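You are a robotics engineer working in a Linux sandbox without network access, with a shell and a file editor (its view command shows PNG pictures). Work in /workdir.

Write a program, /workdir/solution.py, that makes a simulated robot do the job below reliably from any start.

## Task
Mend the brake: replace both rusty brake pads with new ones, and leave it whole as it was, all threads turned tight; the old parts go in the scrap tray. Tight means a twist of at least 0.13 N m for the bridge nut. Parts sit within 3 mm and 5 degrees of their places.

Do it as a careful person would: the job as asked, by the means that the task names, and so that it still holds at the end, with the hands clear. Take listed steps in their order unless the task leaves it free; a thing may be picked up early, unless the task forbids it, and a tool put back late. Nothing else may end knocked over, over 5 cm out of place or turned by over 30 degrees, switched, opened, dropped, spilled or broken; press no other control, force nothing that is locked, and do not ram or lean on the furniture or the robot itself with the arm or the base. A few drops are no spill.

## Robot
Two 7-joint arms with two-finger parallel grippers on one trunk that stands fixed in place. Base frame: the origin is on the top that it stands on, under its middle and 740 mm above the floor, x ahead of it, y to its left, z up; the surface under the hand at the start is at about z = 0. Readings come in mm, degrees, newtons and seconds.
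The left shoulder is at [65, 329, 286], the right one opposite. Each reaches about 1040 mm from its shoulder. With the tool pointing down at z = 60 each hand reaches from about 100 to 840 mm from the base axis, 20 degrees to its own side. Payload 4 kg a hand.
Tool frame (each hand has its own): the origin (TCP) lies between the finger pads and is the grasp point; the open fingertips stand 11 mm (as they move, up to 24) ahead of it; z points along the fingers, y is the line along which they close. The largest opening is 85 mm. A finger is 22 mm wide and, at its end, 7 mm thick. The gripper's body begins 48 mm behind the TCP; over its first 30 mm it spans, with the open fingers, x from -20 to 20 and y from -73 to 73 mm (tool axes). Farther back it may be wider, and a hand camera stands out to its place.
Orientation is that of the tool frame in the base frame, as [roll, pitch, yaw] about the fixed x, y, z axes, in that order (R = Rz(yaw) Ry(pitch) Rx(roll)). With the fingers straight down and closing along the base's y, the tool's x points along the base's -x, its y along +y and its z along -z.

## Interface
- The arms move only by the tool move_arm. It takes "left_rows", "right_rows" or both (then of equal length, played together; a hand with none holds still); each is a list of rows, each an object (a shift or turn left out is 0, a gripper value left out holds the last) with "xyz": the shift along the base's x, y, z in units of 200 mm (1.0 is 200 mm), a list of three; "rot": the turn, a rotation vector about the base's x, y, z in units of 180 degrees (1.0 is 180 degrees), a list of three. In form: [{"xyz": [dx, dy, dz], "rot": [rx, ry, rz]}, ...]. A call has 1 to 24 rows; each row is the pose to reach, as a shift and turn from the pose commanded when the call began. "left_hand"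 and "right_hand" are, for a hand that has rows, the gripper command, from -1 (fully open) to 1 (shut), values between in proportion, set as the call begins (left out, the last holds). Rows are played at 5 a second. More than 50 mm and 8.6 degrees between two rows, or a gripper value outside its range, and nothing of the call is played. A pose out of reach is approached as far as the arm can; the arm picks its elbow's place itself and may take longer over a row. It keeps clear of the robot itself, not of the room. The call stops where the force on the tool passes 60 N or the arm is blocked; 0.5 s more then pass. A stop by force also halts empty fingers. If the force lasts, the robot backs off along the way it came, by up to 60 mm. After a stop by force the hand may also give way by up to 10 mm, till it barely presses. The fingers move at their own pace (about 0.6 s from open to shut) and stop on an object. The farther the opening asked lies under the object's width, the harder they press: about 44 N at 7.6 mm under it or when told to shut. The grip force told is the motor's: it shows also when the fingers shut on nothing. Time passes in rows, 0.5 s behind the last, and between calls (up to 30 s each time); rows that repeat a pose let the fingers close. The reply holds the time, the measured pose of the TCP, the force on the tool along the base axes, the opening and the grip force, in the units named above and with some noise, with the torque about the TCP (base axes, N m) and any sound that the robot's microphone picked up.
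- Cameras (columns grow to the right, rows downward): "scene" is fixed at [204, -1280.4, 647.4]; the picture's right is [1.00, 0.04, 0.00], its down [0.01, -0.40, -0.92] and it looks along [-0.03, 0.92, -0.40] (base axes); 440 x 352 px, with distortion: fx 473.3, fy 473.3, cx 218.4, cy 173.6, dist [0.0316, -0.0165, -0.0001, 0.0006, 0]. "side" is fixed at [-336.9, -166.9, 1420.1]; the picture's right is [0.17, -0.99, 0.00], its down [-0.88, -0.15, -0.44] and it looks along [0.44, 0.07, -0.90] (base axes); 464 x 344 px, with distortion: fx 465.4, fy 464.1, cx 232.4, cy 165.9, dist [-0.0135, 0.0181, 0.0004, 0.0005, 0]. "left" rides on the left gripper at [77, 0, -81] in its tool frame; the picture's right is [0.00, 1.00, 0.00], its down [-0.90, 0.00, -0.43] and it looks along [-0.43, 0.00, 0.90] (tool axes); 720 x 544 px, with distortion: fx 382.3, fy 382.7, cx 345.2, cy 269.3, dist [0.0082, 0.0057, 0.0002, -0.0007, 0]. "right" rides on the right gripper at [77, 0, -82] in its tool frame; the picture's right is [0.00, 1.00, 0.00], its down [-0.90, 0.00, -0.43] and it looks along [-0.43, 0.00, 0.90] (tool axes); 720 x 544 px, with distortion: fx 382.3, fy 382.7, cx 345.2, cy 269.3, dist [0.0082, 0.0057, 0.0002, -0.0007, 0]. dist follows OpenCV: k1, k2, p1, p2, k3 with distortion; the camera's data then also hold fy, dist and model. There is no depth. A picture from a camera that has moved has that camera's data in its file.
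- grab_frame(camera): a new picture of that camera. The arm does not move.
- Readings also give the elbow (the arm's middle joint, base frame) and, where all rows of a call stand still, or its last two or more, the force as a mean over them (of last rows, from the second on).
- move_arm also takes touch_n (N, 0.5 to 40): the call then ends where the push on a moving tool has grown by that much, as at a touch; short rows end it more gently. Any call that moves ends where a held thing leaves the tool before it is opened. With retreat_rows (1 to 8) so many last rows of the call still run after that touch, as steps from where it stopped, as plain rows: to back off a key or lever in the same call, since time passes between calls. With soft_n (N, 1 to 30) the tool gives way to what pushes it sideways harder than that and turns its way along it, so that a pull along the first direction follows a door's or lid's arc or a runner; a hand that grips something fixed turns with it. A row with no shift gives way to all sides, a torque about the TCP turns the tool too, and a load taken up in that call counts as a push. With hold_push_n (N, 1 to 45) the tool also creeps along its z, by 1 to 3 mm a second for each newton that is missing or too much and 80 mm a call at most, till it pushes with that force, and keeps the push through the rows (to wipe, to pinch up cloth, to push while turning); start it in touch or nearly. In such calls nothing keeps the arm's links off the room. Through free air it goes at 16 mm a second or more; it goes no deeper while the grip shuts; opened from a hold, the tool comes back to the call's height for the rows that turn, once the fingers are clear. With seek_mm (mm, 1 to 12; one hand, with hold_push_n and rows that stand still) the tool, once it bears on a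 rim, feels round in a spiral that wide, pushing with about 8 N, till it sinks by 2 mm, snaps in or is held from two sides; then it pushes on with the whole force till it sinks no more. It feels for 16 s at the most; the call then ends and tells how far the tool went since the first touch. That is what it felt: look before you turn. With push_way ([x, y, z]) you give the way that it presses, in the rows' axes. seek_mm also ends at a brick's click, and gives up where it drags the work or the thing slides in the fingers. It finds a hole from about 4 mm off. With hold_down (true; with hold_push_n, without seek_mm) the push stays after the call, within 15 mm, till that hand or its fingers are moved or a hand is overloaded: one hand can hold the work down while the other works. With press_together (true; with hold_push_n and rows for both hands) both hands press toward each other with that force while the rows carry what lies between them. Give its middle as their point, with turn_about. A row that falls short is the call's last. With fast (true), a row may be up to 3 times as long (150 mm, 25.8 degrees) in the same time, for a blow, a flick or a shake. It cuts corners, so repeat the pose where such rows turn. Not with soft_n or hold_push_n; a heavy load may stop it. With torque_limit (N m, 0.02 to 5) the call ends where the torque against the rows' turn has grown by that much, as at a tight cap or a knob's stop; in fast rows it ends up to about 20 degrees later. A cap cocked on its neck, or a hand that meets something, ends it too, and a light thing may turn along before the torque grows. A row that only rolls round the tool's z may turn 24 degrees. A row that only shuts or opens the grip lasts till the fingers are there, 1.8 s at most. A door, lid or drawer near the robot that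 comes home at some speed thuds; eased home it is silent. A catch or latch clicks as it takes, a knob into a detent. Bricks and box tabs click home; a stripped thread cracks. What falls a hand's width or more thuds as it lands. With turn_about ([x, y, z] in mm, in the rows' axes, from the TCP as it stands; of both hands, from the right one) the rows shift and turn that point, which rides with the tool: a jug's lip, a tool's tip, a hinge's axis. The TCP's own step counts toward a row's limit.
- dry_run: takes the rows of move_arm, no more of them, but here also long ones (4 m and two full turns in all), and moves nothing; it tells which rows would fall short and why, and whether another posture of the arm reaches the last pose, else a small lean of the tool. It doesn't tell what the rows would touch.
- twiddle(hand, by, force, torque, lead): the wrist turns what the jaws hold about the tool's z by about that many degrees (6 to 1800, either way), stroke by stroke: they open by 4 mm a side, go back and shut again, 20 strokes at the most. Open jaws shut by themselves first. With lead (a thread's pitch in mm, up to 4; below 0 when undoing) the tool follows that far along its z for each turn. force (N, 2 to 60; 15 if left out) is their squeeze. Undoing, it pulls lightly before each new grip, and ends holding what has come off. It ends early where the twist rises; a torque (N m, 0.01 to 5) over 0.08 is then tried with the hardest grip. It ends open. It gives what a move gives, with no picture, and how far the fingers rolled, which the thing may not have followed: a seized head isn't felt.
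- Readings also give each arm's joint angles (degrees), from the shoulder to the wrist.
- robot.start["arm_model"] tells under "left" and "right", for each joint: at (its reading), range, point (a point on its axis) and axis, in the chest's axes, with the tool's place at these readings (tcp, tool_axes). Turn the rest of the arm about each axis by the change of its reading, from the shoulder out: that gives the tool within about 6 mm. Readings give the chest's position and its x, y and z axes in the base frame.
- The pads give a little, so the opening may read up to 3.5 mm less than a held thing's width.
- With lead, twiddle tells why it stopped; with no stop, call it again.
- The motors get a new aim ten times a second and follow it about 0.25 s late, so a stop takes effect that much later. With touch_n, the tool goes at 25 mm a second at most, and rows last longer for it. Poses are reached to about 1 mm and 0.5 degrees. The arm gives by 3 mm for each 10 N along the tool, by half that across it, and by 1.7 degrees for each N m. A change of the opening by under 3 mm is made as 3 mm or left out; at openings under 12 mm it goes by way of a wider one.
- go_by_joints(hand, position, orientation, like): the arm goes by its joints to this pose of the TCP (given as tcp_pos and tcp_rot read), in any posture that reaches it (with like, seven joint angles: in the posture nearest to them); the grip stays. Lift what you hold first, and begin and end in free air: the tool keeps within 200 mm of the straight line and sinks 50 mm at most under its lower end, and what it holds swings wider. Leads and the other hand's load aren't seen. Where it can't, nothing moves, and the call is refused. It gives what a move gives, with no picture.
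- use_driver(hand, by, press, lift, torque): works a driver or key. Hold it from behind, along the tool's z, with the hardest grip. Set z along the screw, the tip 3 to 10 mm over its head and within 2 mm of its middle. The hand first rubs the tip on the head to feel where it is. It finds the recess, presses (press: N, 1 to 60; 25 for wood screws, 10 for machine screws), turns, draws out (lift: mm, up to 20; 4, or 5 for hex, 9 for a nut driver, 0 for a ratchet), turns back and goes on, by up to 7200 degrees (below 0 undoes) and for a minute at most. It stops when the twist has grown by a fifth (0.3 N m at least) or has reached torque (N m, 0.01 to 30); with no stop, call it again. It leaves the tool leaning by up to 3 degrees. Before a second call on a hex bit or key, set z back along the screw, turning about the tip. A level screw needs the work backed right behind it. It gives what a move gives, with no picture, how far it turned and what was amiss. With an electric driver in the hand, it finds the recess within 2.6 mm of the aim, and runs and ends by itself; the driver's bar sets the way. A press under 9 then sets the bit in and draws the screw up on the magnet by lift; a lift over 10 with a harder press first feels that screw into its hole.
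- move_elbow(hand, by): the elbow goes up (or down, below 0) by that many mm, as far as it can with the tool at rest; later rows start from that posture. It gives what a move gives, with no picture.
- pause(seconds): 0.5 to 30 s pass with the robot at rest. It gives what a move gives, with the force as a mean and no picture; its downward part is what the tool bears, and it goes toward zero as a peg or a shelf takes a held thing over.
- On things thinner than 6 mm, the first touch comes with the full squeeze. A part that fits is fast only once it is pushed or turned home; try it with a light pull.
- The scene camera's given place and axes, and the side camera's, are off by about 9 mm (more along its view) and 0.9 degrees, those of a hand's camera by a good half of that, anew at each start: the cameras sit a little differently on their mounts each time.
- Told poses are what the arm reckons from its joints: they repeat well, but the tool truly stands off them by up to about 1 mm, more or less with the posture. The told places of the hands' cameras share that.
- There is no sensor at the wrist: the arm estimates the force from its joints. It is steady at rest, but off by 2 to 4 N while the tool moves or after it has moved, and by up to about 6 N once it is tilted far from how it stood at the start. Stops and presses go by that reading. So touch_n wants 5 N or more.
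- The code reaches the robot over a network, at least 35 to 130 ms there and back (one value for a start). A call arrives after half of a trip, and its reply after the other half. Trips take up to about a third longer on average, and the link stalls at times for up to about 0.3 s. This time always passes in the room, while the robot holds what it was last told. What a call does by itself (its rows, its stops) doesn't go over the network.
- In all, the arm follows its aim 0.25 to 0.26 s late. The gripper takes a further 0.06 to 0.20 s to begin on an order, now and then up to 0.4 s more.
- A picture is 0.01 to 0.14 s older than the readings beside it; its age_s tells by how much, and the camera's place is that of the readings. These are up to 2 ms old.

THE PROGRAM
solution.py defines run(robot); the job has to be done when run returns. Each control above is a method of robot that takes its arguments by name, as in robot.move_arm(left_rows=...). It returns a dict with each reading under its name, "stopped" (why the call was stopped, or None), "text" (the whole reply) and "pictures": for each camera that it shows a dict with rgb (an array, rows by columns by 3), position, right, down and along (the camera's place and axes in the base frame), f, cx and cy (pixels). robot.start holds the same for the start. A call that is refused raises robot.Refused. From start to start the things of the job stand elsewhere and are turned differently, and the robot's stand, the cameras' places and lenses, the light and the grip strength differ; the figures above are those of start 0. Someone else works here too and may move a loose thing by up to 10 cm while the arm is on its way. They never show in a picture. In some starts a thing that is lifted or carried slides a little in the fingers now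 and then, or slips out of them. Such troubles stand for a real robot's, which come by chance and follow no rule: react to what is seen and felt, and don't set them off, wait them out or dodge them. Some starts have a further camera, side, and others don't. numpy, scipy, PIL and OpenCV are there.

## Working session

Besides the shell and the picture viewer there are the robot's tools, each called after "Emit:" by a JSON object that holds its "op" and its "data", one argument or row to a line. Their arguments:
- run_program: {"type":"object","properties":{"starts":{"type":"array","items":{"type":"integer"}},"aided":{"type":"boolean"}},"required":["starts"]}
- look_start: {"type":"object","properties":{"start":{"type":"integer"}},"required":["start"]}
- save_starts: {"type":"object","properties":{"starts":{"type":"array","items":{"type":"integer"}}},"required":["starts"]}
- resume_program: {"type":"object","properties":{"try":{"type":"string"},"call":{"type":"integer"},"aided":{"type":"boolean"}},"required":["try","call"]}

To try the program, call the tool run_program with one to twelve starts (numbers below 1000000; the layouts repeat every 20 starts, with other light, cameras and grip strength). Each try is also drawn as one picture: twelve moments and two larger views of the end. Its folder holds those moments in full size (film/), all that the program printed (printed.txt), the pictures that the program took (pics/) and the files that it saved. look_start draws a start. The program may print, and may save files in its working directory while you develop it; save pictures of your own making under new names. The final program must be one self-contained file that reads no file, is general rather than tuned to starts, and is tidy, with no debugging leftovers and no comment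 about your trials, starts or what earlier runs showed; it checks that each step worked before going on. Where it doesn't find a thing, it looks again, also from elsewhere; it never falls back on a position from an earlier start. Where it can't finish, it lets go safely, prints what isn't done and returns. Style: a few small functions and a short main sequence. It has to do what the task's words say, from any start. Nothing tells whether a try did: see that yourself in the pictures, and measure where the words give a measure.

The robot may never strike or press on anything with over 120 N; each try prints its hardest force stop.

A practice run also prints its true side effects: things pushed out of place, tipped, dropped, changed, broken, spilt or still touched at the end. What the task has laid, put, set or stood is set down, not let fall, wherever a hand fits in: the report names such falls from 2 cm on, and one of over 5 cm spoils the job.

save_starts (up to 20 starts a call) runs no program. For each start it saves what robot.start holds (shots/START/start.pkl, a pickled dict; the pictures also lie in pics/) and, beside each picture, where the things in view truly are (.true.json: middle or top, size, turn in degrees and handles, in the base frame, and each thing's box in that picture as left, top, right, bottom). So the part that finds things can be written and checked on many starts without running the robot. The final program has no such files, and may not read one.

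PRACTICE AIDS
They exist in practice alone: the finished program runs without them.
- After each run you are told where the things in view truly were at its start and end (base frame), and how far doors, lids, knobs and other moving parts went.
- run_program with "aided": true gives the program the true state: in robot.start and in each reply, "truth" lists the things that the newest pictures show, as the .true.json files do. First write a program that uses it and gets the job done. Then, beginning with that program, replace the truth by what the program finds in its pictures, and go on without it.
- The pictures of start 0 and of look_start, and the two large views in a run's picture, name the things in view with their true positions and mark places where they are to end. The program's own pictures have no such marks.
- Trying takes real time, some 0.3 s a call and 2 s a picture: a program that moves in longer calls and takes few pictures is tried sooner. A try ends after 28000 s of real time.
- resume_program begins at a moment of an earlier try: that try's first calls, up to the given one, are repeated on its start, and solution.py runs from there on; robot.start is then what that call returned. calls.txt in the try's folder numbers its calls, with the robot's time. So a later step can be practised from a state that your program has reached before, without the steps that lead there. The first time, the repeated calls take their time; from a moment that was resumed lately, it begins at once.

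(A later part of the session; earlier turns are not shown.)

```bash
cd /workdir && cat src_v1/f_job.py; cat src/z_dev.py
```

```text
# ---------------------------------------------------------------- the bench: seeing and handling its parts

LEVEL = (3, 3, .5, 0, 0, 4)
GOOD = .45


class Bench:
    def __init__(self, robot):
        readings = dict(robot.start)
        self.arms = [Arm(robot, side, readings) for side in ('left', 'right')]
        self.arm = None
        self.stand, self.tray = Part('brake', STAND, 1, 360), Part('scrap tray', TRAY, 1, 180)
        self.nuts = [make_nut(), make_nut()]
        self.bridge = Part('bridge', BRIDGE, 1, 180, [grip(-27, 0, 2, 0), grip(27, 0, 2, 180)], 22, 34)
        self.clip = Part('clip', CLIP, 3, 180, [grip(-74, 0, 1.3, 0), grip(74, 0, 1.3, 180)], 20, 34)
        self.old_pads = [make_pad('rusty pad', ANY, 3, 0) for _ in range(2)]
        self.new_pads = [make_pad('new pad', BLUE, 2, 8) for _ in range(2)]
        self.parts = [self.stand, self.tray, self.bridge, self.clip, *self.nuts, *self.old_pads, *self.new_pads]

    # ------------------------------------------------------------ seeing

    def hide(self, view, part):
        """Tell a view what else is known to be there, besides this part."""
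        view.hiders[1:] = [(p.shape, p.pose) for p in self.parts
                           if p is not part and p is not self.tray and p.offset is not None and not p.lost]

    def match(self, view, part, pose, spans=(5, 5, 0, 0, 0, 4), spread=LEVEL, frame=None):
        """Fit a part near a pose; gives the pose and how well it fits."""
        self.hide(view, part)
        frame = at(*pose[:3, 3], yaw_of(pose)) if frame is None else frame
        return fit([view], part.shape, sweep(view, part.shape, pose, frame, spans), frame, spread)

    def track(self, view, part):
        """Update the pose of a part from a view, if it still lies about where it did."""
        seated = part.holder is self.stand
        if seated and not self.track(view, self.stand):
            return False
        if part.period == 60:
            slack = .01 if seated else 4
            pose, quality = max((self.match(view, part, part.pose @ at(yaw=yaw), (slack, slack, 0, 0, 0, 10),
                                            (slack, slack, .4, 0, 0, 20)) for yaw in (0, -20, 20)), key=lambda m: m[1])
        else:
            pose, quality = self.match(view, part, part.pose)
        if quality > GOOD and (part.period == 60 or not seated):
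            part.put(pose, part.holder)
        part.lost = quality < GOOD and not seated
        return not part.lost

    def track_load(self, view):
        """Update how the carried part sits in the fingers, down which it may have slid."""
        arm, part = self.arm, self.arm.load
        frame = at(*arm.pose[:3, 3], heading_of(arm.pose))
        if part.period == 60:
            spans, spread = (0, 0, 2, 0, 0, 0), (0, 0, 2, 0, 0, 0)
        else:
            spans, spread = (2, 0, 2, 0, 4, 0), (1, .3, 2, .3, 3, .3)
        fits = [self.match(view, part, above(part.pose, -slide), spans, spread, frame) for slide in (0, 4, 8, 12, 16)]
        pose, quality = max(fits, key=lambda m: m[1] + .1 * (m is fits[0]))
        if quality > GOOD:
            part.put(pose, arm)

    def search(self, view, part):
        """Look for a part all over a view. Gives the likeliest pose and a score, over 1 for a sure find."""
        self.hide(view, part)
        view.hiders[1:] = view.hiders[1:] if part is not self.stand else []
        rests = [[at(z=part.floor, yaw=yaw) for yaw in range(0, part.period, 10)]]
        found = [(0, None)]
        for score, guess in guesses(view, part.coloured, rests)[:4]:
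            if score > (.55 if part.shape[0].tint in (ANY, DARK) else .2):
                middle = part.coloured[0].points.mean(0)
                for pose in (guess, guess @ at(*2 * middle[:2], 0, 180))[:1 + (part.period == 360)]:
                    spread = (3, 3, .5 if self.arm.calibrated else 5, 0, 0, 5)
                    pose, quality = self.match(view, part, pose, (5, 5, 0, 0, 0, 8), spread)
                    found.append((quality + score, pose))
        return max(found, key=lambda f: f[0])

    def look_down(self, point, height, heading=None):
        """A view from over a point of the table, or from as near to it as the arm gets with ease."""
        arm = self.arm
        out = point[:2] - arm.shoulder[:2]
        x, y = arm.shoulder[:2] + out * np.clip(norm(out), 270, 650 - max(0, height - 200) / 2) / norm(out)
        if heading is None:
            heading = min((yaw_of(self.stand.pose) + h for h in (0, 180)), key=lambda h: abs(arm.twist(tool(x, y, height, h))))
        arm.travel(tool(x, y, height, heading), None if arm.load else 85)
        return arm.look()

    def locate(self, part):
        """Find a part: where it was last, else from higher up, else from other places over the table."""
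        centre = self.stand.pose
        places = [(place(centre, (x, y, 0)), 400) for x, y in ((230, 0), (-170, 80), (0, 0), (250, -100), (-250, 200))]
        if part is self.tray:
            places.insert(0, places.pop(1))
        if part.offset is not None:
            places = [(part.pose[:3, 3], 280), (part.pose[:3, 3], 400)] + places
        arms = [self.arm] + [arm for arm in self.arms if arm is not self.arm and not self.arm.load]
        for arm, (point, height) in itertools.product(arms, places):
            self.use(arm)
            view = self.look_down(point, height)
            if part.offset is not None and self.track(view, part):
                return
            score, pose = self.search(view, part)
            if score > .6:
                score, pose = self.search(self.look_down(pose[:3, 3], 240), part)
            if score > 1:
                part.put(pose)
                part.lost = False
                return
        raise Trouble(f'the {part.name} is nowhere to be seen')

    def find_brake(self):
        arm = self.arm
        for x, y, heading in ((290, 20, 0), (260, 0, -90), (250, -150, -45), (280, 180, -45)):
            arm.travel(tool(x, y, 450, heading), 85)
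            score, pose = self.search(arm.look(), self.stand)
            if score > .85:
                self.stand.put(pose)
                for part, seat in ((self.clip, CLIP_SEAT), (self.bridge, BRIDGE_SEAT),
                                   *zip(self.nuts, NUT_SEATS), *zip(self.old_pads, PAD_SEATS)):
                    part.put(self.stand.pose @ seat, self.stand)
                return
        raise Trouble('the brake is nowhere to be seen')

    def calibrate(self):
        """Learn how the hand's camera sits on its mount, from views of the brake all round."""
        arm, stand = self.arm, self.stand
        views, starts = [], []
        spots = [stand.pose @ at(yaw=h) @ tool(-25, 0, 275) for h in range(0, 360, 90)]
        spots = sorted(sorted(spots, key=arm.strain)[:3], key=arm.twist, reverse=arm.twist(arm.pose) > 0)
        for spot in [above(spots[0], 110)] + spots:
            arm.travel(spot, 85)
            view = arm.look()
            view.hiders[1:] = [(p.shape, p.pose) for p in self.parts if p.holder is stand]
            rough = sweep(view, STAND, stand.pose, stand.pose, (16, 16, 0, 0, 0, 0))
            views.append(view)
            starts.append(self.match(view, stand, rough, (4, 4, 0, 0, 0, 2), (5, 5, 6, 1, 1, 2), above(stand.pose, 154))[0])
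        flat, told = at(*stand.pose[:2, 3], 0, yaw_of(stand.pose)), arm.mount
        pose, quality = fit(views, STAND, flat, flat, (20, 20, 0, 0, 0, 5), (5, 5, 6, 1, 1, 1), starts)
        if quality < .6:
            arm.mount = told
            raise Trouble(f'the views of the {arm.side} camera do not agree')
        stand.put(pose)
        arm.calibrated = True

    def use(self, arm):
        """Make this the working arm, the other resting."""
        if arm is not self.arm:
            self.arms[1 - self.arms.index(arm)].fold(True)
            self.arm = arm
            arm.fold(False)
            arm.unwind()
        if self.stand.offset is None:
            self.find_brake()
        if not arm.calibrated:
            self.calibrate()

    def free_spots(self, part):
        """Places behind the brake where the part can be set down with room for the hand, the best first."""
        view = self.look_down(place(self.stand.pose, (-120, 150, 0)), 420)
        grid = np.mgrid[-450:150:5, 0:500:5, 0:1].reshape(3, -1).T
        pixels = view.project(place(self.stand.pose, grid))
        cols, rows = np.where(view.shows(pixels)[:, None], pixels, 0).astype(int).T
        taken = ((colour_mask(view, ANY)[rows, cols]) | ~view.shows(pixels)).reshape(120, 100).astype(np.uint8)
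        _, labels, stats, _ = cv2.connectedComponentsWithStats(taken)
        low, tall = (5 * cv2.distanceTransform((~mask).astype(np.uint8), cv2.DIST_L2, 5)
                     for mask in (taken > 0, (taken > 0) & (stats[labels, 4] > 200)))
        half = int(part.shape[0].points[:, 0].max() / 5)
        spots = []
        for i, j in itertools.product(range(20, 90, 2), range(20, 64, 2)):
            along = slice(i - half, i + half + 1)
            room = 3 * min(low[along, j].min(), 50) + min(tall[along, j].min(), 100)
            spots.append((room - .05 * norm(grid[100 * i + j]), self.stand.pose @ at(*grid[100 * i + j])))
        return [pose for _, pose in sorted(spots, key=lambda s: -s[0])[:4]]

    # ------------------------------------------------------------ handling

    def choose(self, part, goals, grips=None):
        """The grip and goal that strain least among those that an arm can carry out; that arm is put to work."""
        def cost(arm, hold, goal):
            lean = np.degrees(np.arccos(min(1, -(part.pose @ hold)[2, 2])))
            return arm.strain(part.pose @ hold) + arm.strain(goal @ hold) + lean + 40 * (arm is not self.arm)

        ranked = [(arm, sorted(((cost(arm, hold, goal), hold, goal) for hold in grips or part.grips for goal in goals),
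                               key=lambda option: option[0])) for arm in self.arms]
        for arm, options in sorted(ranked, key=lambda r: r[1][0][0]):
            for _, hold, goal in (option for option in options[:12] if option[0] < np.inf):
                self.use(arm)
                start, end = part.pose @ hold, goal @ hold
                if arm.reaches(arm.route(arm.pose, start, 25) + arm.route(start, end, hold[2, 3])):
                    return hold, goal
        raise Trouble(f'no arm reaches the {part.name}')

    def take(self, part, hold):
        """Come down on a part, looking again on the way, and shut the fingers on it."""
        arm = self.arm
        for height in (110, 40):
            arm.travel(above(part.pose @ hold, height), part.opening)
            if not self.track(arm.look(), part):
                raise Trouble(f'the {part.name} is not where it was')
        goal = part.pose @ hold
        arm.go(above(goal, 30))
        if arm.feel_to(goal[2, 3], 10, 5) > 2:
            raise Trouble(f'the fingers met something at the {part.name}')
        arm.go(goal)
        if abs(arm.grip(0) - part.width + .2) > 1.2:
            raise Trouble(f'the fingers did not shut squarely on the {part.name}')

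    def lift(self, part, height):
        arm = self.arm
        part.put(part.pose, arm)
        arm.load = part
        if arm.feel_to(arm.pose[2, 3] + height, 15, 5) > 3:
            raise Trouble(f'the {part.name} does not come free')

    def release(self, part, holder=None):
        arm = self.arm
        arm.load = None
        part.put(part.pose, holder)
        arm.grip(part.opening)
        arm.shift(50)

    def set_down(self, part, goal):
        arm = self.arm
        target = goal @ inv(part.offset)
        arm.travel(above(target, 60))
        self.track_load(arm.look())
        target = goal @ inv(part.offset)
        arm.go(above(target, 22))
        arm.feel_to(target[2, 3] - 6, 5)
        if arm.pose[2, 3] > target[2, 3] + 19:
            raise Trouble(f'something is in the way of the {part.name}')
        self.release(part)
        part.put(goal)

    def aim(self, part, seat, height):
        """Hold a part straight over its seat, going by how both lie in the picture."""
        arm = self.arm
        for gap in (22, 5):
            arm.travel(above(self.stand.pose @ seat @ inv(part.offset), height + gap))
            view = arm.look()
            if not self.track(view, self.stand):
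                raise Trouble('the brake is not where it was')
            self.track_load(view)
        for _ in range(2):
            arm.go(above(self.stand.pose @ seat @ inv(part.offset), height + 3))

    def insert(self, part, seat, depth):
        """Lower a held part by this depth into its seat on the brake."""
        arm = self.arm
        for _ in range(3):
            self.aim(part, seat, depth)
            home = (self.stand.pose @ seat @ inv(part.offset))[2, 3]
            arm.feel_to(home - 4, 6)
            if arm.pose[2, 3] > home + 2.5:
                arm.shift(hold=2, hold_push_n=8, seek_mm=3)
                arm.feel_to(home - 4, 6)
            if arm.pose[2, 3] < home + 2.5:
                return
            arm.feel_to(home + depth + 12, 15)
        raise Trouble(f'the {part.name} does not go into its seat')

    def recover(self):
        """After a trouble: let go of what isn't carried, and get clear."""
        arm = self.arm
        if not arm.load:
            arm.grip(max(arm.opening, 14) + 8)
        arm.feel_to(max(arm.pose[2, 3], 280), 20, 10)
        arm.unwind()
        if self.stand.lost:
            self.locate(self.stand)


# ---------------------------------------------------------------- the nuts

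def comes_away(arm):
    """Whether the nut in the fingers follows a light pull."""
    arm.shift(hold=2)
    before = arm.read('force')[2]
    arm.shift(3.5, hold=2)
    if before - arm.read('force')[2] < 4.5:
        return True
    arm.shift(-3.5)
    return False


def regrip(arm, nut, turn, rise=0):
    arm.shift(rise, turn, wait=4, opening=nut.opening)
    if arm.grip(0) < nut.width - 2:
        raise Trouble('the nut is gone from between the fingers')


def unscrew(arm, nut):
    for turned in range(STROKE, 14 * STROKE, STROKE):
        if arm.shift(PITCH * STROKE / 360, STROKE):
            raise Trouble('the nut does not turn')
        if turned > 2200 and comes_away(arm):
            return
        regrip(arm, nut, -STROKE)
    raise Trouble('the nut does not come off')


def tighten(arm, nut):
    """Turn on in small steps till the wrist feels well over the twist asked for."""
    arm.shift(hold=5, opening=nut.opening)
    arm.shift(hold=2)
    idle, twists = arm.read('wrist_torque')[2], [0]
    arm.grip(0)
    for _ in range(6):
        arm.shift(turn=-3)
        twists.append(arm.read('wrist_torque')[2] - idle)
        if min(twists[-2:]) > 2 * TIGHT:
            return True
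    return False


def screw_on(arm, nut, slide):
    start = heading_of(arm.pose)
    arm.shift(-1)
    for stroke in range(14):
        if arm.shift(-PITCH * STROKE / 360, -STROKE, torque_limit=.3) and tighten(arm, nut):
            if stroke < 7:
                raise Trouble('the nut jams before it is home')
            return
        if stroke == 1 and comes_away(arm):
            raise Trouble('the nut does not take the thread')
        regrip(arm, nut, 60 * min(5, (start - heading_of(arm.pose) + 30) % 360 // 60), -slide * (stroke == 0))
    raise Trouble('the nut does not come tight')


# ---------------------------------------------------------------- the job

NUT_SEATS = [at(x, 0, 168) for x in STUDS]
PAD_SEATS = [at(0, -12, 111), at(0, 12, 111, 180)]
CLIP_SEAT, BRIDGE_SEAT = at(z=154), at(z=156)


def take_off(bench, part, goals, depth):
    if part.lost:
        bench.locate(part)
    hold, goal = bench.choose(part, goals())
    bench.take(part, hold)
    bench.lift(part, depth + 12)
    bench.set_down(part, goal)


def remove_nut(bench, nut):
    spot = bench.free_spots(nut)[0]
    if nut.lost:
        bench.locate(nut)
    if nut.holder is None:
        return
    arm = bench.arm
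    bench.take(nut, min(nut.grips, key=lambda hold: abs(arm.twist(nut.pose @ hold) + STROKE / 2)))
    unscrew(arm, nut)
    hold = min(nut.grips, key=lambda hold: norm(step_of(inv(nut.pose @ hold) @ arm.pose)[3:]))
    nut.put(arm.pose @ inv(hold))
    bench.lift(nut, 15)
    bench.set_down(nut, min(nut.turns(spot), key=lambda goal: abs(arm.twist(goal @ hold) - 30)))


def park(bench, part):
    take_off(bench, part, lambda: [turn for spot in bench.free_spots(part) for turn in part.turns(spot)], 26)


def scrap(bench, pad):
    def goals():
        bench.locate(bench.tray)
        others = [p.pose for p in bench.old_pads if p is not pad]
        spots = [bench.tray.pose @ at(x, y, 4, yaw) for x in (-35, 35) for y in (-22, 22) for yaw in (0, 180)]
        return [spot for spot in spots if all(apart(spot, other) > 40 for other in others)]

    take_off(bench, pad, goals, 43)


def mount(bench, part, seat, depth):
    if part.offset is None or part.lost:
        bench.locate(part)
    if part.holder is not bench.stand:
        hold, goal = bench.choose(part, part.turns(bench.stand.pose @ seat))
        seat = min(part.turns(seat), key=lambda turn: norm(bench.stand.pose @ turn - goal))
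        bench.take(part, hold)
        bench.lift(part, 25)
        bench.insert(part, seat, depth)
        bench.release(part, bench.stand)
        part.put(bench.stand.pose @ seat, bench.stand)
    if not bench.track(bench.arm.look(), part):
        raise Trouble(f'the {part.name} is not in its seat')


def mount_nut(bench, nut, seat):
    if nut.lost:
        bench.locate(nut)
    arm, stud = bench.arm, bench.stand.pose @ seat
    hold = min(nut.grips, key=lambda hold: abs(arm.twist(nut.pose @ hold) - 30))
    bench.take(nut, hold)
    bench.lift(nut, 25)
    seat = seat @ at(z=7.5, yaw=arm.bearing(stud) + STROKE / 2 - heading_of(stud @ hold))
    bench.insert(nut, seat, 4.5)
    arm.load, slide = None, (inv(nut.offset) - hold)[2, 3]
    nut.put(nut.pose, bench.stand)
    screw_on(arm, nut, slide)
    nut.put(at(*stud[:3, 3], yaw_of(arm.pose @ inv(hold))))
    bench.release(nut, bench.stand)


def attempt(bench, step, *args):
    for tries_left in range(3, -1, -1):
        try:
            return step(bench, *args)
        except Trouble as trouble:
            print(f'{trouble}')
            bench.recover()
            if bench.arm.load:
                part = bench.arm.load
                bench.set_down(part, bench.free_spots(part)[0])
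            if not tries_left:
                raise


def run(robot):
    bench = Bench(robot)
    steps = [(Bench.use, bench.arms[0]),
             *[(remove_nut, nut) for nut in bench.nuts], (park, bench.bridge), (park, bench.clip),
             *[(scrap, pad) for pad in bench.old_pads],
             *[(mount, pad, seat, 43) for pad, seat in zip(bench.new_pads, PAD_SEATS)],
             (Bench.use, bench.arms[0]),
             (mount, bench.clip, CLIP_SEAT, 26), (mount, bench.bridge, BRIDGE_SEAT, 24),
             *[(mount_nut, nut, seat) for nut, seat in zip(bench.nuts, NUT_SEATS)]]
    try:
        for step in steps:
            attempt(bench, *step)
        bench.look_down(bench.stand.pose[:3, 3], 300)
        print('done')
    except Trouble as trouble:
        print('not done:', trouble)


# ======== development logging only
import pickle as _pk, time as _tm, traceback as _tb
_LOG = dict(views=[], fits=[], events=[])
_ST = dict(truth=None, t=0, n=0)
_F = open('trace.txt', 'w')
_print = print
def _say(*a): _print(f"{_ST['t']:.0f} #{_ST['n']}", *a, file=_F, flush=True)
def print(*a):
    _say('**', *a); _print(f"{_ST['t']:.0f}", *a)
_NAMES = {'brake': 'brake stand', 'bridge': 'black caliper bridge', 'clip': 'pad retainer clip', 'rusty pad': 'rusty brake pad', 'new pad': 'new brake pad'}
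def _err(part, pose):
    L = [t for t in _ST['truth'] or [] if t['name'] == _NAMES.get(part.name, part.name)]
    if not L: return ''
    pts = np.vstack([s.points for s in part.shape]); c = place(pose, (pts.min(0) + pts.max(0)) / 2)
    t = min(L, key=lambda t: norm(np.array(t['centre']) - c))
    return f"err {np.round(c - t['centre'], 1)} {wrap(yaw_of(pose) - t['yaw'], part.period):.1f}" + (f" TILT {t['tilt']}" if t['tilt'] else '')
class _Rob:
    def __init__(s, r): s.r = r; s.start = r.start; s.Refused = r.Refused
    def __getattr__(s, k):
        def f(**kw):
            try: r = getattr(s.r, k)(**kw)
            except s.r.Refused as e:
                _say('REFUSED', k, e); raise
            _ST['n'] += 1
            if r.get('truth') is not None: _ST['truth'] = r['truth']; _watch(r['truth'])
            if 't' in r: _ST['t'] = r['t']
            extra = [l for l in r['text'].split('\n') if not l.startswith(('left_', 'right_', 't:', 'chest', 'left j', 'right j')) and 'as was asked' not in l]
            if k != 'grab_frame' and extra and 'every row' not in extra[0]: _say('  !!', k, ' | '.join(extra)[:260])
            _LOG['events'].append(dict(n=_ST['n'], k=k, kw={a: (b if 'rows' not in a else (len(b), b[-1])) for a, b in kw.items()}, r={a: b for a, b in r.items() if a not in ('pictures', 'truth', 'text')}))
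            if k == 'grab_frame': _ST['pic'] = {a: b for a, b in r['pictures'][kw['camera']].items() if a != 'rgb'}
            return r
        return f
def _wrap(cls, name, after):
    old = getattr(cls, name)
    def new(*a, **k):
        r = old(*a, **k); after(r, *a, **k); return r
    setattr(cls, name, new)
def _look(v, arm):
    v.n = _ST['n']; _LOG['views'].append(dict(n=v.n, side=arm.side, T=arm.pose, w=arm.opening, mount=arm.mount, cam=_ST['pic'], truth=_ST['truth'], t=_ST['t'], tag=_ST.get('step')))
_wrap(Arm, 'look', _look)
def _match(r, b, view, part, pose, *a, **k):
    d = step_of(inv(pose) @ r[0])
    _say(f"  fit {part.name}{' HELD' if b.arm.load is part else ''} z{view.tool[2,3]:.0f} q{r[1]:.2f} d{np.round(d,1)}", _err(part, r[0]))
    _LOG['fits'].append(dict(n=view.n, name=part.name, held=b.arm.load is part, guess=pose, pose=r[0], q=r[1], a=a, k=k, hiders=[(p.name, p.pose) for p in b.parts if p is not part and p.offset is not None and not p.lost]))
_wrap(Bench, 'match', _match)
_wrap(Bench, 'calibrate', lambda r, b: _say('calibrated', b.arm.side, np.round(step_of(b.arm.mount), 2), _err(b.stand, b.stand.pose)))
_wrap(Bench, 'choose', lambda r, b, part, *a, **k: _say('choose', b.arm.side, part.name, np.round(step_of(r[0])), 'twist', round(b.arm.twist(part.pose @ r[0])), round(b.arm.twist(r[1] @ r[0])), 'goal', np.round((inv(b.stand.pose) @ r[1])[:3, 3])))
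_wrap(Bench, 'take', lambda r, b, part, *a: _say('took', part.name, b.arm.opening, b.arm.read('force')))
_wrap(Bench, 'insert', lambda r, b, part, *a: _say('inserted', part.name, round(part.pose[2, 3], 1), b.arm.read('force')))
_wrap(Bench, 'set_down', lambda r, b, part, *a: _say('set', part.name, np.round((inv(b.stand.pose) @ part.pose)[:3, 3])))
_wrap(Bench, 'track_load', lambda r, b, v: _say('  load', b.arm.load.name, np.round(step_of(inv(_ST['off']) @ b.arm.load.offset), 1), _err(b.arm.load, b.arm.load.pose)))
_wrap(Bench, 'lift', lambda r, b, part, *a: _ST.update(off=part.offset))
_SEEN = {}
def _watch(T):
    for t in T:
        if t['name'] in ('brake stand', 'scrap tray', 'slotted pad block', 'black spin-on filter', 'caliper paint can', 'brake leaflet'):
            if t['name'] in _SEEN and norm(np.subtract(_SEEN[t['name']], t['centre'])) > 4: _say('MOVED', t['name'], _SEEN[t['name']], t['centre'], t['yaw'])
            _SEEN[t['name']] = t['centre']
_attempt, _run = attempt, run
def attempt(bench, step, *args):
    _ST['step'] = step.__name__ + ' ' + getattr(args[0], 'name', '') if args else step.__name__
    _say('=====', _ST['step'], f'cpu {_tm.process_time():.0f}'); return _attempt(bench, step, *args)
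def run(robot):
    np.set_printoptions(suppress=True, linewidth=200)
    try: _run(_Rob(robot))
    except Exception: _say(_tb.format_exc()); _print(_tb.format_exc()[-600:])
    finally: _pk.dump(_LOG, open('log.pkl', 'wb'))
```

```bash
cd /workdir && cat dev.py t12.py t13.py t8.py ev.py tq.py slips.py; cat collect_tail.py; ls runs
```

```text
import pickle,glob,sys,os,json
import numpy as np,cv2
np.set_printoptions(precision=2,suppress=True,linewidth=200)
def load_src(*names):
    g={}
    exec(''.join(open(f'/workdir/src/{n}.py').read() for n in names),g); return g
class FakeArm: pass
def cam_pose(c):
    T=np.eye(4); T[:3,:3]=np.array([c['right'],c['down'],c['along']]).T; T[:3,3]=c['position']
    u,_,v=np.linalg.svd(T[:3,:3]); T[:3,:3]=u@v; return T
def load_run(run,View):
    L=pickle.load(open(f'/workdir/runs/{run}/log.pkl','rb'))
    fs=[f for f in sorted(glob.glob(f'/workdir/runs/{run}/pics/*.png')) if '/000_' not in f]
    arms={}; out=[]
    for l,f in zip(L,fs):
        a=arms.get(l['side'])
        if a is None: a=arms[l['side']]=FakeArm(); a.mount=np.linalg.inv(l['T'])@cam_pose(l['cam']); a.told=a.mount.copy()
        a.pose=l['T']; a.opening=l['w']
        pic=dict(l['cam'],rgb=cv2.imread(f)[...,::-1]); v=View(pic,a); v.l=l; v.raw=pic['rgb']; v.f=f; out.append(v)
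    return out
def draw(v,items,crop=None,S=2,size=None):
    im=cv2.resize(np.ascontiguousarray(v.raw[...,::-1]),None,fx=S,fy=S,interpolation=cv2.INTER_CUBIC); allp=[]
    for shape,pose in items:
        pts,n,t=v.outline(shape,pose); px=v.project(pts@pose[:3,:3].T+pose[:3,3]); allp.append(px)
        for p in px: cv2.circle(im,tuple(np.round(((p+.5)*S-.5)*16).astype(int)),14,(255,255,0),-1,cv2.LINE_AA,4)
    if crop:
        p=np.vstack(allp); c=(p.min(0)+p.max(0))/2 if len(p) else np.array([360,272]); h=int((np.ptp(p,axis=0).max()/2+15)*S) if len(p) else 200
        im=cv2.resize(cv2.getRectSubPix(im,(2*h,2*h),tuple(map(float,c*S))),(crop,crop),interpolation=cv2.INTER_AREA)
    return im
def sheet(ims,cols,f='/workdir/v/o.png'):
    ims=list(ims)
    while len(ims)%cols: ims.append(ims[0]*0)
    cv2.imwrite(f,np.vstack([np.hstack(ims[i:i+cols]) for i in range(0,len(ims),cols)]))
def bundle(G,groups,make,d,dspread,reaches=(6,4,3,2,2),mount=True,pspread=(3,3,0,0,0,2),noise=(.4,.4,.4,.06,.06,.06)):
    """groups: list of [pose, views]; make(d)->shape. Fits dims, group poses, mounts, per view noise"""
    from scipy.spatial import cKDTree
    moved,place=G['moved'],G['place']
    d=np.array(d,float); d0=d.copy(); dspread=np.array(dspread,float)
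    arms=list({id(v.arm):v.arm for _,vs in groups for v in vs}.values())
    allv=[(gi,v) for gi,(_,vs) in enumerate(groups) for v in vs]
    K=len(d); n=K+6*len(arms)+6*len(groups)+6*len(allv)
    sc=np.r_[dspread,np.tile((5,5,5,1,1,1) if mount else (0,)*6,len(arms)),np.tile(pspread,len(groups)),np.tile(noise,len(allv))]
    x=np.zeros(n); m0=[a.mount.copy() for a in arms]; p0=[g[0].copy() for g in groups]; t0=[v.tool.copy() for _,v in allv]
    for reach in reaches:
        S=make(d); Sd=[make(d+.1*np.eye(K)[k]) for k in range(K)]
        J=[];r=[];w=[]
        for vi,(gi,v) in enumerate(allv):
            P=groups[gi][0]; pts,nr,tg,cl=v.edges(S,P,reach)
            if len(pts)==0: continue
            f=lambda p,P=P,C=v.camera:((v.project(place(P,p),C)-tg)*nr).sum(1)
            r0=f(pts); j=np.zeros((len(pts),n))
            # derivative of each point by dims: from the segment it lies on
            allp=np.vstack([s.points for s in S if s.tint is not None]); own=np.concatenate([[i]*len(s.points) for i,s in enumerate(S) if s.tint is not None])
            segs=[];off=0
            for s in S:
                if s.tint is None: continue
                lp=cv2.convexHull(v.project(place(P,s.points)).astype(np.float32),returnPoints=False)[:,0]+off; off+=len(s.points); segs+=list(zip(lp,np.roll(lp,-1)))
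            segs=np.array(segs); A,Bq=allp[segs[:,0]],allp[segs[:,1]]
            t=(((pts[:,None]-A)*(Bq-A)).sum(2)/(((Bq-A)**2).sum(1)+1e-9)).clip(0,1); e=np.linalg.norm(A+t[...,None]*(Bq-A)-pts[:,None],axis=2); b=e.argmin(1); t=t[np.arange(len(b)),b][:,None]
            for k in range(K):
                if dspread[k]:
                    ap=np.vstack([s.points for s in Sd[k] if s.tint is not None]); j[:,k]=(f(ap[segs[b,0]]*(1-t)+ap[segs[b,1]]*t)-r0)/.1
            ai=[id(a) for a in arms].index(id(v.arm))
            for k in range(6):
                E=moved(.05*np.eye(6)[k])
                j[:,K+6*ai+k]=(f(pts,C=v.camera@E)-r0)/.05
                j[:,K+6*len(arms)+6*gi+k]=(f(pts,P=P@E)-r0)/.05
                j[:,K+6*len(arms)+6*len(groups)+6*vi+k]=(f(pts,C=v.tool@E@v.arm.mount)-r0)/.05
            J.append(j);r.append(r0);w.append(cl)
        J=np.vstack(J);r=np.concatenate(r);w=np.concatenate(w); fr=np.flatnonzero(sc); J=J[:,fr]; ch=np.zeros(len(fr))
        for width in np.geomspace(reach,reach/4,5):
            W=J.T*w/(1+((r+J@ch)/width)**2)**2
            ch=-np.linalg.solve(W@J+np.diag(sc[fr]**-2.),W@r+x[fr]/sc[fr]**2)
        x[fr]+=ch; d=d0+x[:K]
        for i,a in enumerate(arms): a.mount=m0[i]@moved(x[K+6*i:K+6*i+6])
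        o=K+6*len(arms)
        for i,g in enumerate(groups): g[0]=p0[i]@moved(x[o+6*i:o+6*i+6])
        o+=6*len(groups)
        for i,(_,v) in enumerate(allv): v.tool=t0[i]@moved(x[o+6*i:o+6*i+6])
    e=r+J@ch
    print('dims',d,'inl',np.mean(np.abs(e)<1).round(2),'med',np.median(np.abs(e)).round(2))
    for (_,v),t in zip(allv,t0): v.fixed=v.tool; v.tool=t
    return d,x[o:].reshape(-1,6)
def truth(v,name,near=None):
    L=[t for t in v.l['truth'] if t['name']==name]
    if not L: return None
    t=min(L,key=lambda t:0 if near is None else np.linalg.norm(np.array(t['centre'])-near))
    a=np.radians(t['yaw']); T=np.eye(4); T[:2,:2]=[[np.cos(a),-np.sin(a)],[np.sin(a),np.cos(a)]]; T[:3,3]=[*t['centre'][:2],t['foot_top_z'][0]]; return T
ALL=('a_geom','b_shapes','c_fit','d_find','e_arm','f_bench')
def load_log(run,View):
    L=pickle.load(open(f'/workdir/runs/{run}/log.pkl','rb'))
    fs=[f for f in sorted(glob.glob(f'/workdir/runs/{run}/pics/*.png')) if '/000_' not in f]; fs.sort(key=lambda f:int(f.split('/')[-1].split('_')[0]))
    V={}
    class Lazy(dict):
        def __missing__(s,n):
            l,f=V[n]; a=FakeArm(); a.mount=l['mount']; a.pose=l['T']; a.opening=l['w']; a.calibrated=True
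            pic=dict(l['cam'],rgb=cv2.imread(f)[...,::-1]); v=View(pic,a); v.l=l; v.raw=pic['rgb']; v.f=f; v.n=n; return v
    for l,f in zip(L['views'],fs): V[l['n']]=(l,f)
    return L,Lazy()
def shapes(G): return {'brake':G['STAND'],'scrap tray':G['TRAY'],'bridge':G['BRIDGE'],'clip':G['CLIP'],'bridge nut':G['NUT'],'rusty pad':G['pad_shape'](G['ANY']),'new pad':G['pad_shape'](G['BLUE'])}
def fit_image(G,V,f,size=390,pose=None):
    S=shapes(G); v=V[f['n']]; v.hiders[1:]=[(S[n],p) for n,p in f['hiders'] if n!='scrap tray']
    im=draw(v,[(S[f['name']],f['pose'] if pose is None else pose)],size,S=3); cv2.putText(im,f"{v.f.split('/')[3]} #{f['n']} q{f['q']:.2f}",(3,14),0,.5,(0,255,255),1); return im
def fake_bench(G):
    b=G['Bench'].__new__(G['Bench']); A=G['Arm']; G['Arm']=lambda *a:FakeArm()
    class R: start={}
    b.__init__(R); G['Arm']=A; return b
def centre(G,part,pose):
    p=G['corners'](part.shape); return G['place'](pose,(p.min(0)+p.max(0))/2)
from dev import *
import time
G=load_src(*ALL); at=G['at']; norm=np.linalg.norm
ims=[]
for s in sys.argv[2:] or (0,5,6,10,13,14,15):
    run=f'014_start{s}'; L,V=load_log(run,G['View']); groups={}
    for i,l in enumerate(L['views']):
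        t=l['tag'] or ''
        if t.startswith('fallen '+sys.argv[1]):
            if t not in groups: groups[t]=[L['views'][i-1]['n']]
            if len(groups[t])<5: groups[t].append(l['n'])
    for t,ns in groups.items():
        b=fake_bench(G); c=np.array(list(map(float,t.split()[-3:]))); name=' '.join(t.split()[1:-3])
        part={'bridge nut':b.nuts[0],'black caliper bridge':b.bridge,'pad retainer clip':b.clip,'rusty brake pad':b.old_pads[0],'new brake pad':b.new_pads[0]}[name]
        f=[f for f in L['fits'] if f['name']=='brake' and f['n']<ns[0] and f['q']>.5][-1]; b.stand.put(f['pose'])
        for nm,P in f['hiders']:
            if G['apart'](P,f['pose'])<60 and P[2,3]>100 and nm!=part.name:
                o=[p for p in b.parts if p.name==nm and not p.known][0]; o.put(P,b.stand)
        if part.name=='rusty pad': b.clip.known=b.bridge.known=False
        vs=[V[n] for n in ns]; T=[x for x in vs[1].l['truth'] if x['name']==name]; tr=min(T,key=lambda x:norm(x['centre']-c))
        t0=time.time(); far=b.search(vs[0],part); t1=time.time()
        isT=lambda p:min(norm((centre(G,part,p)-x['centre'])[:2]) for x in T+[x for x in vs[0].l['truth'] if x['name']==name])<25
        good=[f"{q:.2f}" for q,p in far if norm((centre(G,part,p)-c)[:2])<25][:1]; bad=[f"{q:.2f}" for q,p in far if not isT(p)][:2]
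        pair=[vs[2],vs[4]] if len(vs)>4 and vs[2].tool[2,3]>200 and vs[4].tool[2,3]<270 else [vs[1],vs[3] if len(vs)>3 else vs[0]]
        q,p=b.measure(pair,part,c)
        out=f"{s} #{ns[1]} {name[:9]} tilt{tr['tilt']} z{c[2]:.0f} far {good} false {bad} {t1-t0:.1f}s | q{q:.2f}"
        if p is not None:
            r=part.rest_of(p); k=[i for i,x in enumerate(part.rests) if x is r][0]
            out+=f" rest{k} err{(centre(G,part,p)-c).round(1)} floor {part.base(p)[2,3]:.1f} askew {np.degrees(np.arccos(min(1,r.pose[2,:3]@p[2,:3]))):.0f} {time.time()-t1:.1f}s"
            im=draw(pair[1],[(part.shape,p)],160,S=3); cv2.putText(im,f"{s} #{ns[1]}",(3,14),0,.45,(0,255,255),1); ims.append(im)
        print(out)
sheet(ims,8)
from dev import *
G=load_src(*ALL); ims=[]
for s,n,c,r in (('10',218,(478,131,12),40),('10',220,(478,131,12),40),('10',224,(478,131,12),40),('13',222,(189,-126,163),45),('15',217,(234,-31,166),45),('15',219,(234,-31,166),45),('14',217,(272,58,17),45),('14',219,(272,58,17),45),('14',221,(272,58,17),45),('14',223,(272,58,17),45),('14',225,(272,58,17),45),('13',276,(321,122,10),95)):
    L,V=load_log('014_start'+s,G['View']); v=V[n]; c=np.array(c,float); p=v.project([c])[0]; r=r*382/np.linalg.norm(c-v.camera[:3,3])
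    cut=lambda a:cv2.resize(cv2.getRectSubPix(np.ascontiguousarray(a),(int(2*r),int(2*r)),tuple(map(float,p))),(200,200),interpolation=cv2.INTER_CUBIC)
    a=cut(v.raw[...,::-1]); cv2.putText(a,f"{s} #{n}",(3,14),0,.45,(0,255,255),1); ims+=[a,cut(np.dstack([v.mask('steel').astype(np.uint8)*255]*3))]
sheet(ims,6,'v/p.png')
from dev import *
G=load_src(*ALL)
name=sys.argv[1]; ims=[]
for run in ['014_start%d'%s for s in (0,5,6,10,13,14,15)]:
    L,V=load_log(run,G['View']); done={}
    for l in L['views']:
        t=l['tag'] or ''
        if not t.startswith('fallen '+name): continue
        k=done[t]=done.get(t,0)+1
        if k not in (1,3): continue
        c=np.array(list(map(float,t.split()[-3:]))); v=V[l['n']]; p=v.project([c])[0]
        r=float(sys.argv[2])*382/np.linalg.norm(c-v.camera[:3,3])
        im=cv2.resize(cv2.getRectSubPix(np.ascontiguousarray(v.raw[...,::-1]),(int(2*r),int(2*r)),tuple(map(float,p))),(int(sys.argv[3]),)*2,interpolation=cv2.INTER_CUBIC)
        cv2.putText(im,f"{run[9:]} #{l['n']} z{l['T'][2,3]:.0f}",(3,14),0,.45,(0,255,255),1); ims.append(im)
sheet(ims,1280//int(sys.argv[3]))
import pickle,sys,numpy as np
np.set_printoptions(precision=1,suppress=True,linewidth=220)
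L=pickle.load(open(f'runs/{sys.argv[1]}/log.pkl','rb')); a,b=int(sys.argv[2]),int(sys.argv[3])
for e in L['events']:
    if a<=e['n']<=b:
        r=e['r']; kw=dict(e['kw']); side='right' if any(k.startswith('right') for k in kw) else 'left'
        rows=kw.pop(side+'_rows',None); rs=f"{rows[0]}x {np.array(rows[1]['xyz'])*200} {np.array(rows[1]['rot'])*180}" if rows else ''
        kw={k:(round(v,2) if isinstance(v,float) else v) for k,v in kw.items()}
        if side+'_tcp_pos' in r: print(e['n'],f"{r['t']:.0f}",e['k'][:4],side[0],rs,kw or '','->',np.array(r[side+'_tcp_pos']),'yaw',r[side+'_tcp_rot'][2],'F',np.array(r[side+'_force']),'Tz',r[side+'_wrist_torque'][2],'w',r[side+'_gripper_width'],(r['stopped'] or '')[:40])
        else: print(e['n'],e['k'],kw)
import pickle,sys,numpy as np
for run in sys.argv[1:]:
    L=pickle.load(open(f'runs/{run}/log.pkl','rb')); E=L['events']; print('==',run, 'grip force',max(e['r'].get('left_gripper_force',0) for e in E))
    on=False; line=''
    for e in E:
        r=e['r']
        if 'left_tcp_pos' not in r: continue
        tz,w,y=r['left_wrist_torque'][2],r['left_gripper_width'],(r['left_tcp_rot'][2]-180+180)%360-180
        if 'torque' in (r['stopped'] or ''): on=True; line+=f"\n#{e['n']} STOP y{y:.0f} z{r['left_tcp_pos'][2]:.1f} w{w} T{tz}"; continue
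        if not on: continue
        if e['k']=='pause': line+=f" {tz:.2f}"
        else:
            rows=e['kw'].get('left_rows')
            if rows and (rows[0]>3 or abs(rows[1]['xyz'][2])>.1): on=False; continue
            line+=f" |y{y:.0f} w{w} {tz:.2f}"
    print(line)
import pickle,sys,glob,numpy as np
np.set_printoptions(precision=1,suppress=True,linewidth=220)
for run in sys.argv[1:]:
    L=pickle.load(open(f'runs/{run}/log.pkl','rb')); E=[e for e in L['events'] if 'left_tcp_pos' in e['r']]
    for i,e in enumerate(E):
        if 'left the tool' in (e['r']['stopped'] or ''):
            side='right' if 'right_rows' in e['kw'] else 'left'
            print('==',run)
            for f in E[i-2:i+1]:
                r=f['r']; rows=f['kw'].get(side+'_rows'); print(' ',f['n'],r['t'],rows and (rows[0],np.array(rows[1]['xyz'])*200),np.array(r[side+'_tcp_pos']),'F',np.array(r[side+'_force']),'w',r[side+'_gripper_width'],(r['stopped'] or '')[:70])

# ======== collection of fallen parts (development only)
_rng = np.random.default_rng()
def _truth_pose(t): return at(*t['centre'][:2], t['foot_top_z'][0], t['yaw'])
def _survey(bench, name, near):
    arm = bench.arm
    bench.look_down(near, 400)
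    L = [t for t in _ST['truth'] if t['name'] == name and t['centre'] not in _ST.setdefault('old', [])]
    if not L: _say('DROP unseen', name); return
    t = min(L, key=lambda t: norm(np.array(t['centre'][:2]) - near[:2])); _ST['old'].append(t['centre'])
    _say('DROP', t, 'rel', np.round(place(inv(bench.stand.pose), t['centre'])))
    c = np.array(t['centre'], float); _ST['step'] = 'fallen ' + name + ' ' + ' '.join(map(str, t['centre']))
    rel = place(inv(bench.stand.pose), c); low = 240 if abs(rel[0]) < 170 and abs(rel[1]) < 150 else 150
    try:
        bench.look_down(c, 260)
        for tw in (-90, 0, 90):
            h = arm.bearing(at(*c)) + tw
            arm.travel(tool(c[0], c[1], low, h), 85); arm.look()
    except Trouble as e: _say('survey', e); bench.recover()
def _drop(bench, part, goal):
    arm = bench.arm
    spot = _ST['spots'].pop(0)
    p = place(bench.stand.pose, (*spot, 0)); h = arm.bearing(at(*p)) + _rng.uniform(-90, 90)
    hang = arm.pose[2, 3] - part.pose[2, 3]
    arm.travel(tool(p[0], p[1], hang + 205, h))
    if abs(spot[1]) > 140: arm.go(tool(p[0], p[1], hang + _rng.uniform(60, 200), h) @ moved((0, 0, 0, *_rng.uniform(-28, 28, 2), 0)))
    arm.load = None; part.put(at(1000, 0, 0)); part.lost = True
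    arm.shift(hold=4, opening=60)
    arm.go(tool(p[0], p[1], 300, h))
    _survey(bench, _NAMES.get(part.name, part.name), p)
def _probe(bench):
    for arm in bench.arms:
        bench.use(arm)
        for pad in _ST['pads']:
            ok = []
            for h in (0, 180, 90, 270):
                for lean in (0, -15, 15, -30, 30):
                    g = pad @ grip(0, -4.5, 47, h, lean)
                    way = above(g, 30) @ at(z=-80)
                    if arm.reaches(arm.route(arm.pose, way, 25) + [above(g, 30), g]): ok.append((h, lean, round(arm.twist(g)), round(min(arm.strain(g), 999))))
            _say('PROBE', arm.side, pad[:2, 3], ok)
def run(robot):
    np.set_printoptions(suppress=True, linewidth=200)
    try:
        bench = Bench(_Rob(robot)); bench.use(bench.arms[0])
        bench.look_down(place(bench.stand.pose, (170, 0, 0)), 420, bench.arm.bearing(bench.stand.pose) + 150)
        _ST['pads'] = [_truth_pose(t) for t in _ST['truth'] if t['name'] == 'new brake pad']
        _probe(bench); bench.use(bench.arms[0])
        _ST['spots'] = [(-40, 190), (_rng.uniform(-70, 30), _rng.uniform(25, 75)), (-130, 250), (-130, 160), (-250, 200), (_rng.uniform(-60, 0), _rng.uniform(40, 110)), (-60, 290), (-200, 290)]
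        Bench.set_down = _drop
        for step in [*[(remove_nut, nut) for nut in bench.nuts], (park, bench.bridge), (park, bench.clip), *[(scrap, pad) for pad in bench.old_pads]]:
            _say('=====', step[1].name)
            try: step[0](bench, step[1])
            except Trouble as e:
                _say('**', e); p = step[1].pose[:3, 3]; bench.recover()
                if 'slipped' not in str(e): raise
                _survey(bench, _NAMES.get(step[1].name, step[1].name), p)
                if apart(step[1].pose, bench.stand.pose) < 10 and step[1] in (bench.bridge, bench.clip):
                    step[1].put(bench.stand.pose @ (BRIDGE_SEAT if step[1] is bench.bridge else CLIP_SEAT), bench.stand); step[1].lost = False; step[0](bench, step[1])
        for pad, pose in zip(bench.new_pads, _ST['pads']): pad.put(pose)
        for pad in bench.new_pads:
            hold, goal = bench.choose(pad, [bench.stand.pose @ at(-60, 250, 0, y) for y in (0, 180)])
            bench.take(pad, hold); bench.lift(pad, 25)
            if pad is bench.new_pads[1] and _rng.random() < .7:
                bench.arm.shift(_rng.uniform(0, 120)); bench.arm.load = None; bench.arm.shift(hold=4, opening=30); p = pad.pose[:3, 3]; bench.arm.rise(300); _survey(bench, 'new brake pad', p)
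            else: _drop(bench, pad, goal)
    except Exception: _say(_tb.format_exc())
    finally: _pk.dump(_LOG, open('log.pkl', 'wb'))
002_start0
003_start0
004_start0
005_start0
006_start0
007_start0
008_start4
008_start6
009_start1
009_start10
009_start2
009_start3
009_start5
009_start7
009_start8
009_start9
010_start0
010_start6
011_start0
011_start1
011_start4
011_start6
012_start0
012_start1
012_start2
012_start3
012_start4
012_start5
012_start6
012_start7
013_start10
013_start11
013_start13
013_start14
013_start15
013_start2
013_start3
013_start4
013_start6
013_start7
013_start8
013_start9
014_start0
014_start10
014_start13
014_start14
014_start15
014_start17
014_start5
014_start6
```

```bash
cd /workdir && cat src_v1/b_shapes.py | sed -n 60,140p; ls runs/013_2 | head -30; cat runs/013_2/trace.txt | head -150
```

```text
class Part:
    """A thing of the job. It lies on the table (no holder), sits on the stand, or rides in a hand."""

    def __init__(self, name, shape, coloured, period, grips=(), width=0, opening=0, floor=0):
        self.name, self.shape, self.coloured, self.period = name, shape, shape[:coloured], period
        self.grips, self.width, self.opening, self.floor = grips, width, opening, floor
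        self.holder, self.offset, self.lost = None, None, False

    @property
    def pose(self):
        return self.offset if self.holder is None else self.holder.pose @ self.offset

    def put(self, pose, holder=None):
        self.holder, self.offset = holder, pose if holder is None else inv(holder.pose) @ pose

    def turns(self, pose):
        """All poses in which the part looks as it does in this one."""
        return [pose @ at(yaw=yaw) for yaw in range(0, 360, self.period)]


def make_nut():
    return Part('bridge nut', NUT, 1, 60, [grip(0, 0, 4, h) for h in range(30, 360, 60)], 17, 27)


def make_pad(name, tint, coloured, floor):
    grips = [grip(0, -4.5, 47, h, lean) for h in (0, 180) for lean in (0, -15, 15, -30, 30)]
    return Part(name, pad_shape(tint), coloured, 360, grips, 5, 18, floor)ls: cannot access 'runs/013_2': No such file or directory
cat: runs/013_2/trace.txt: No such file or directory
```

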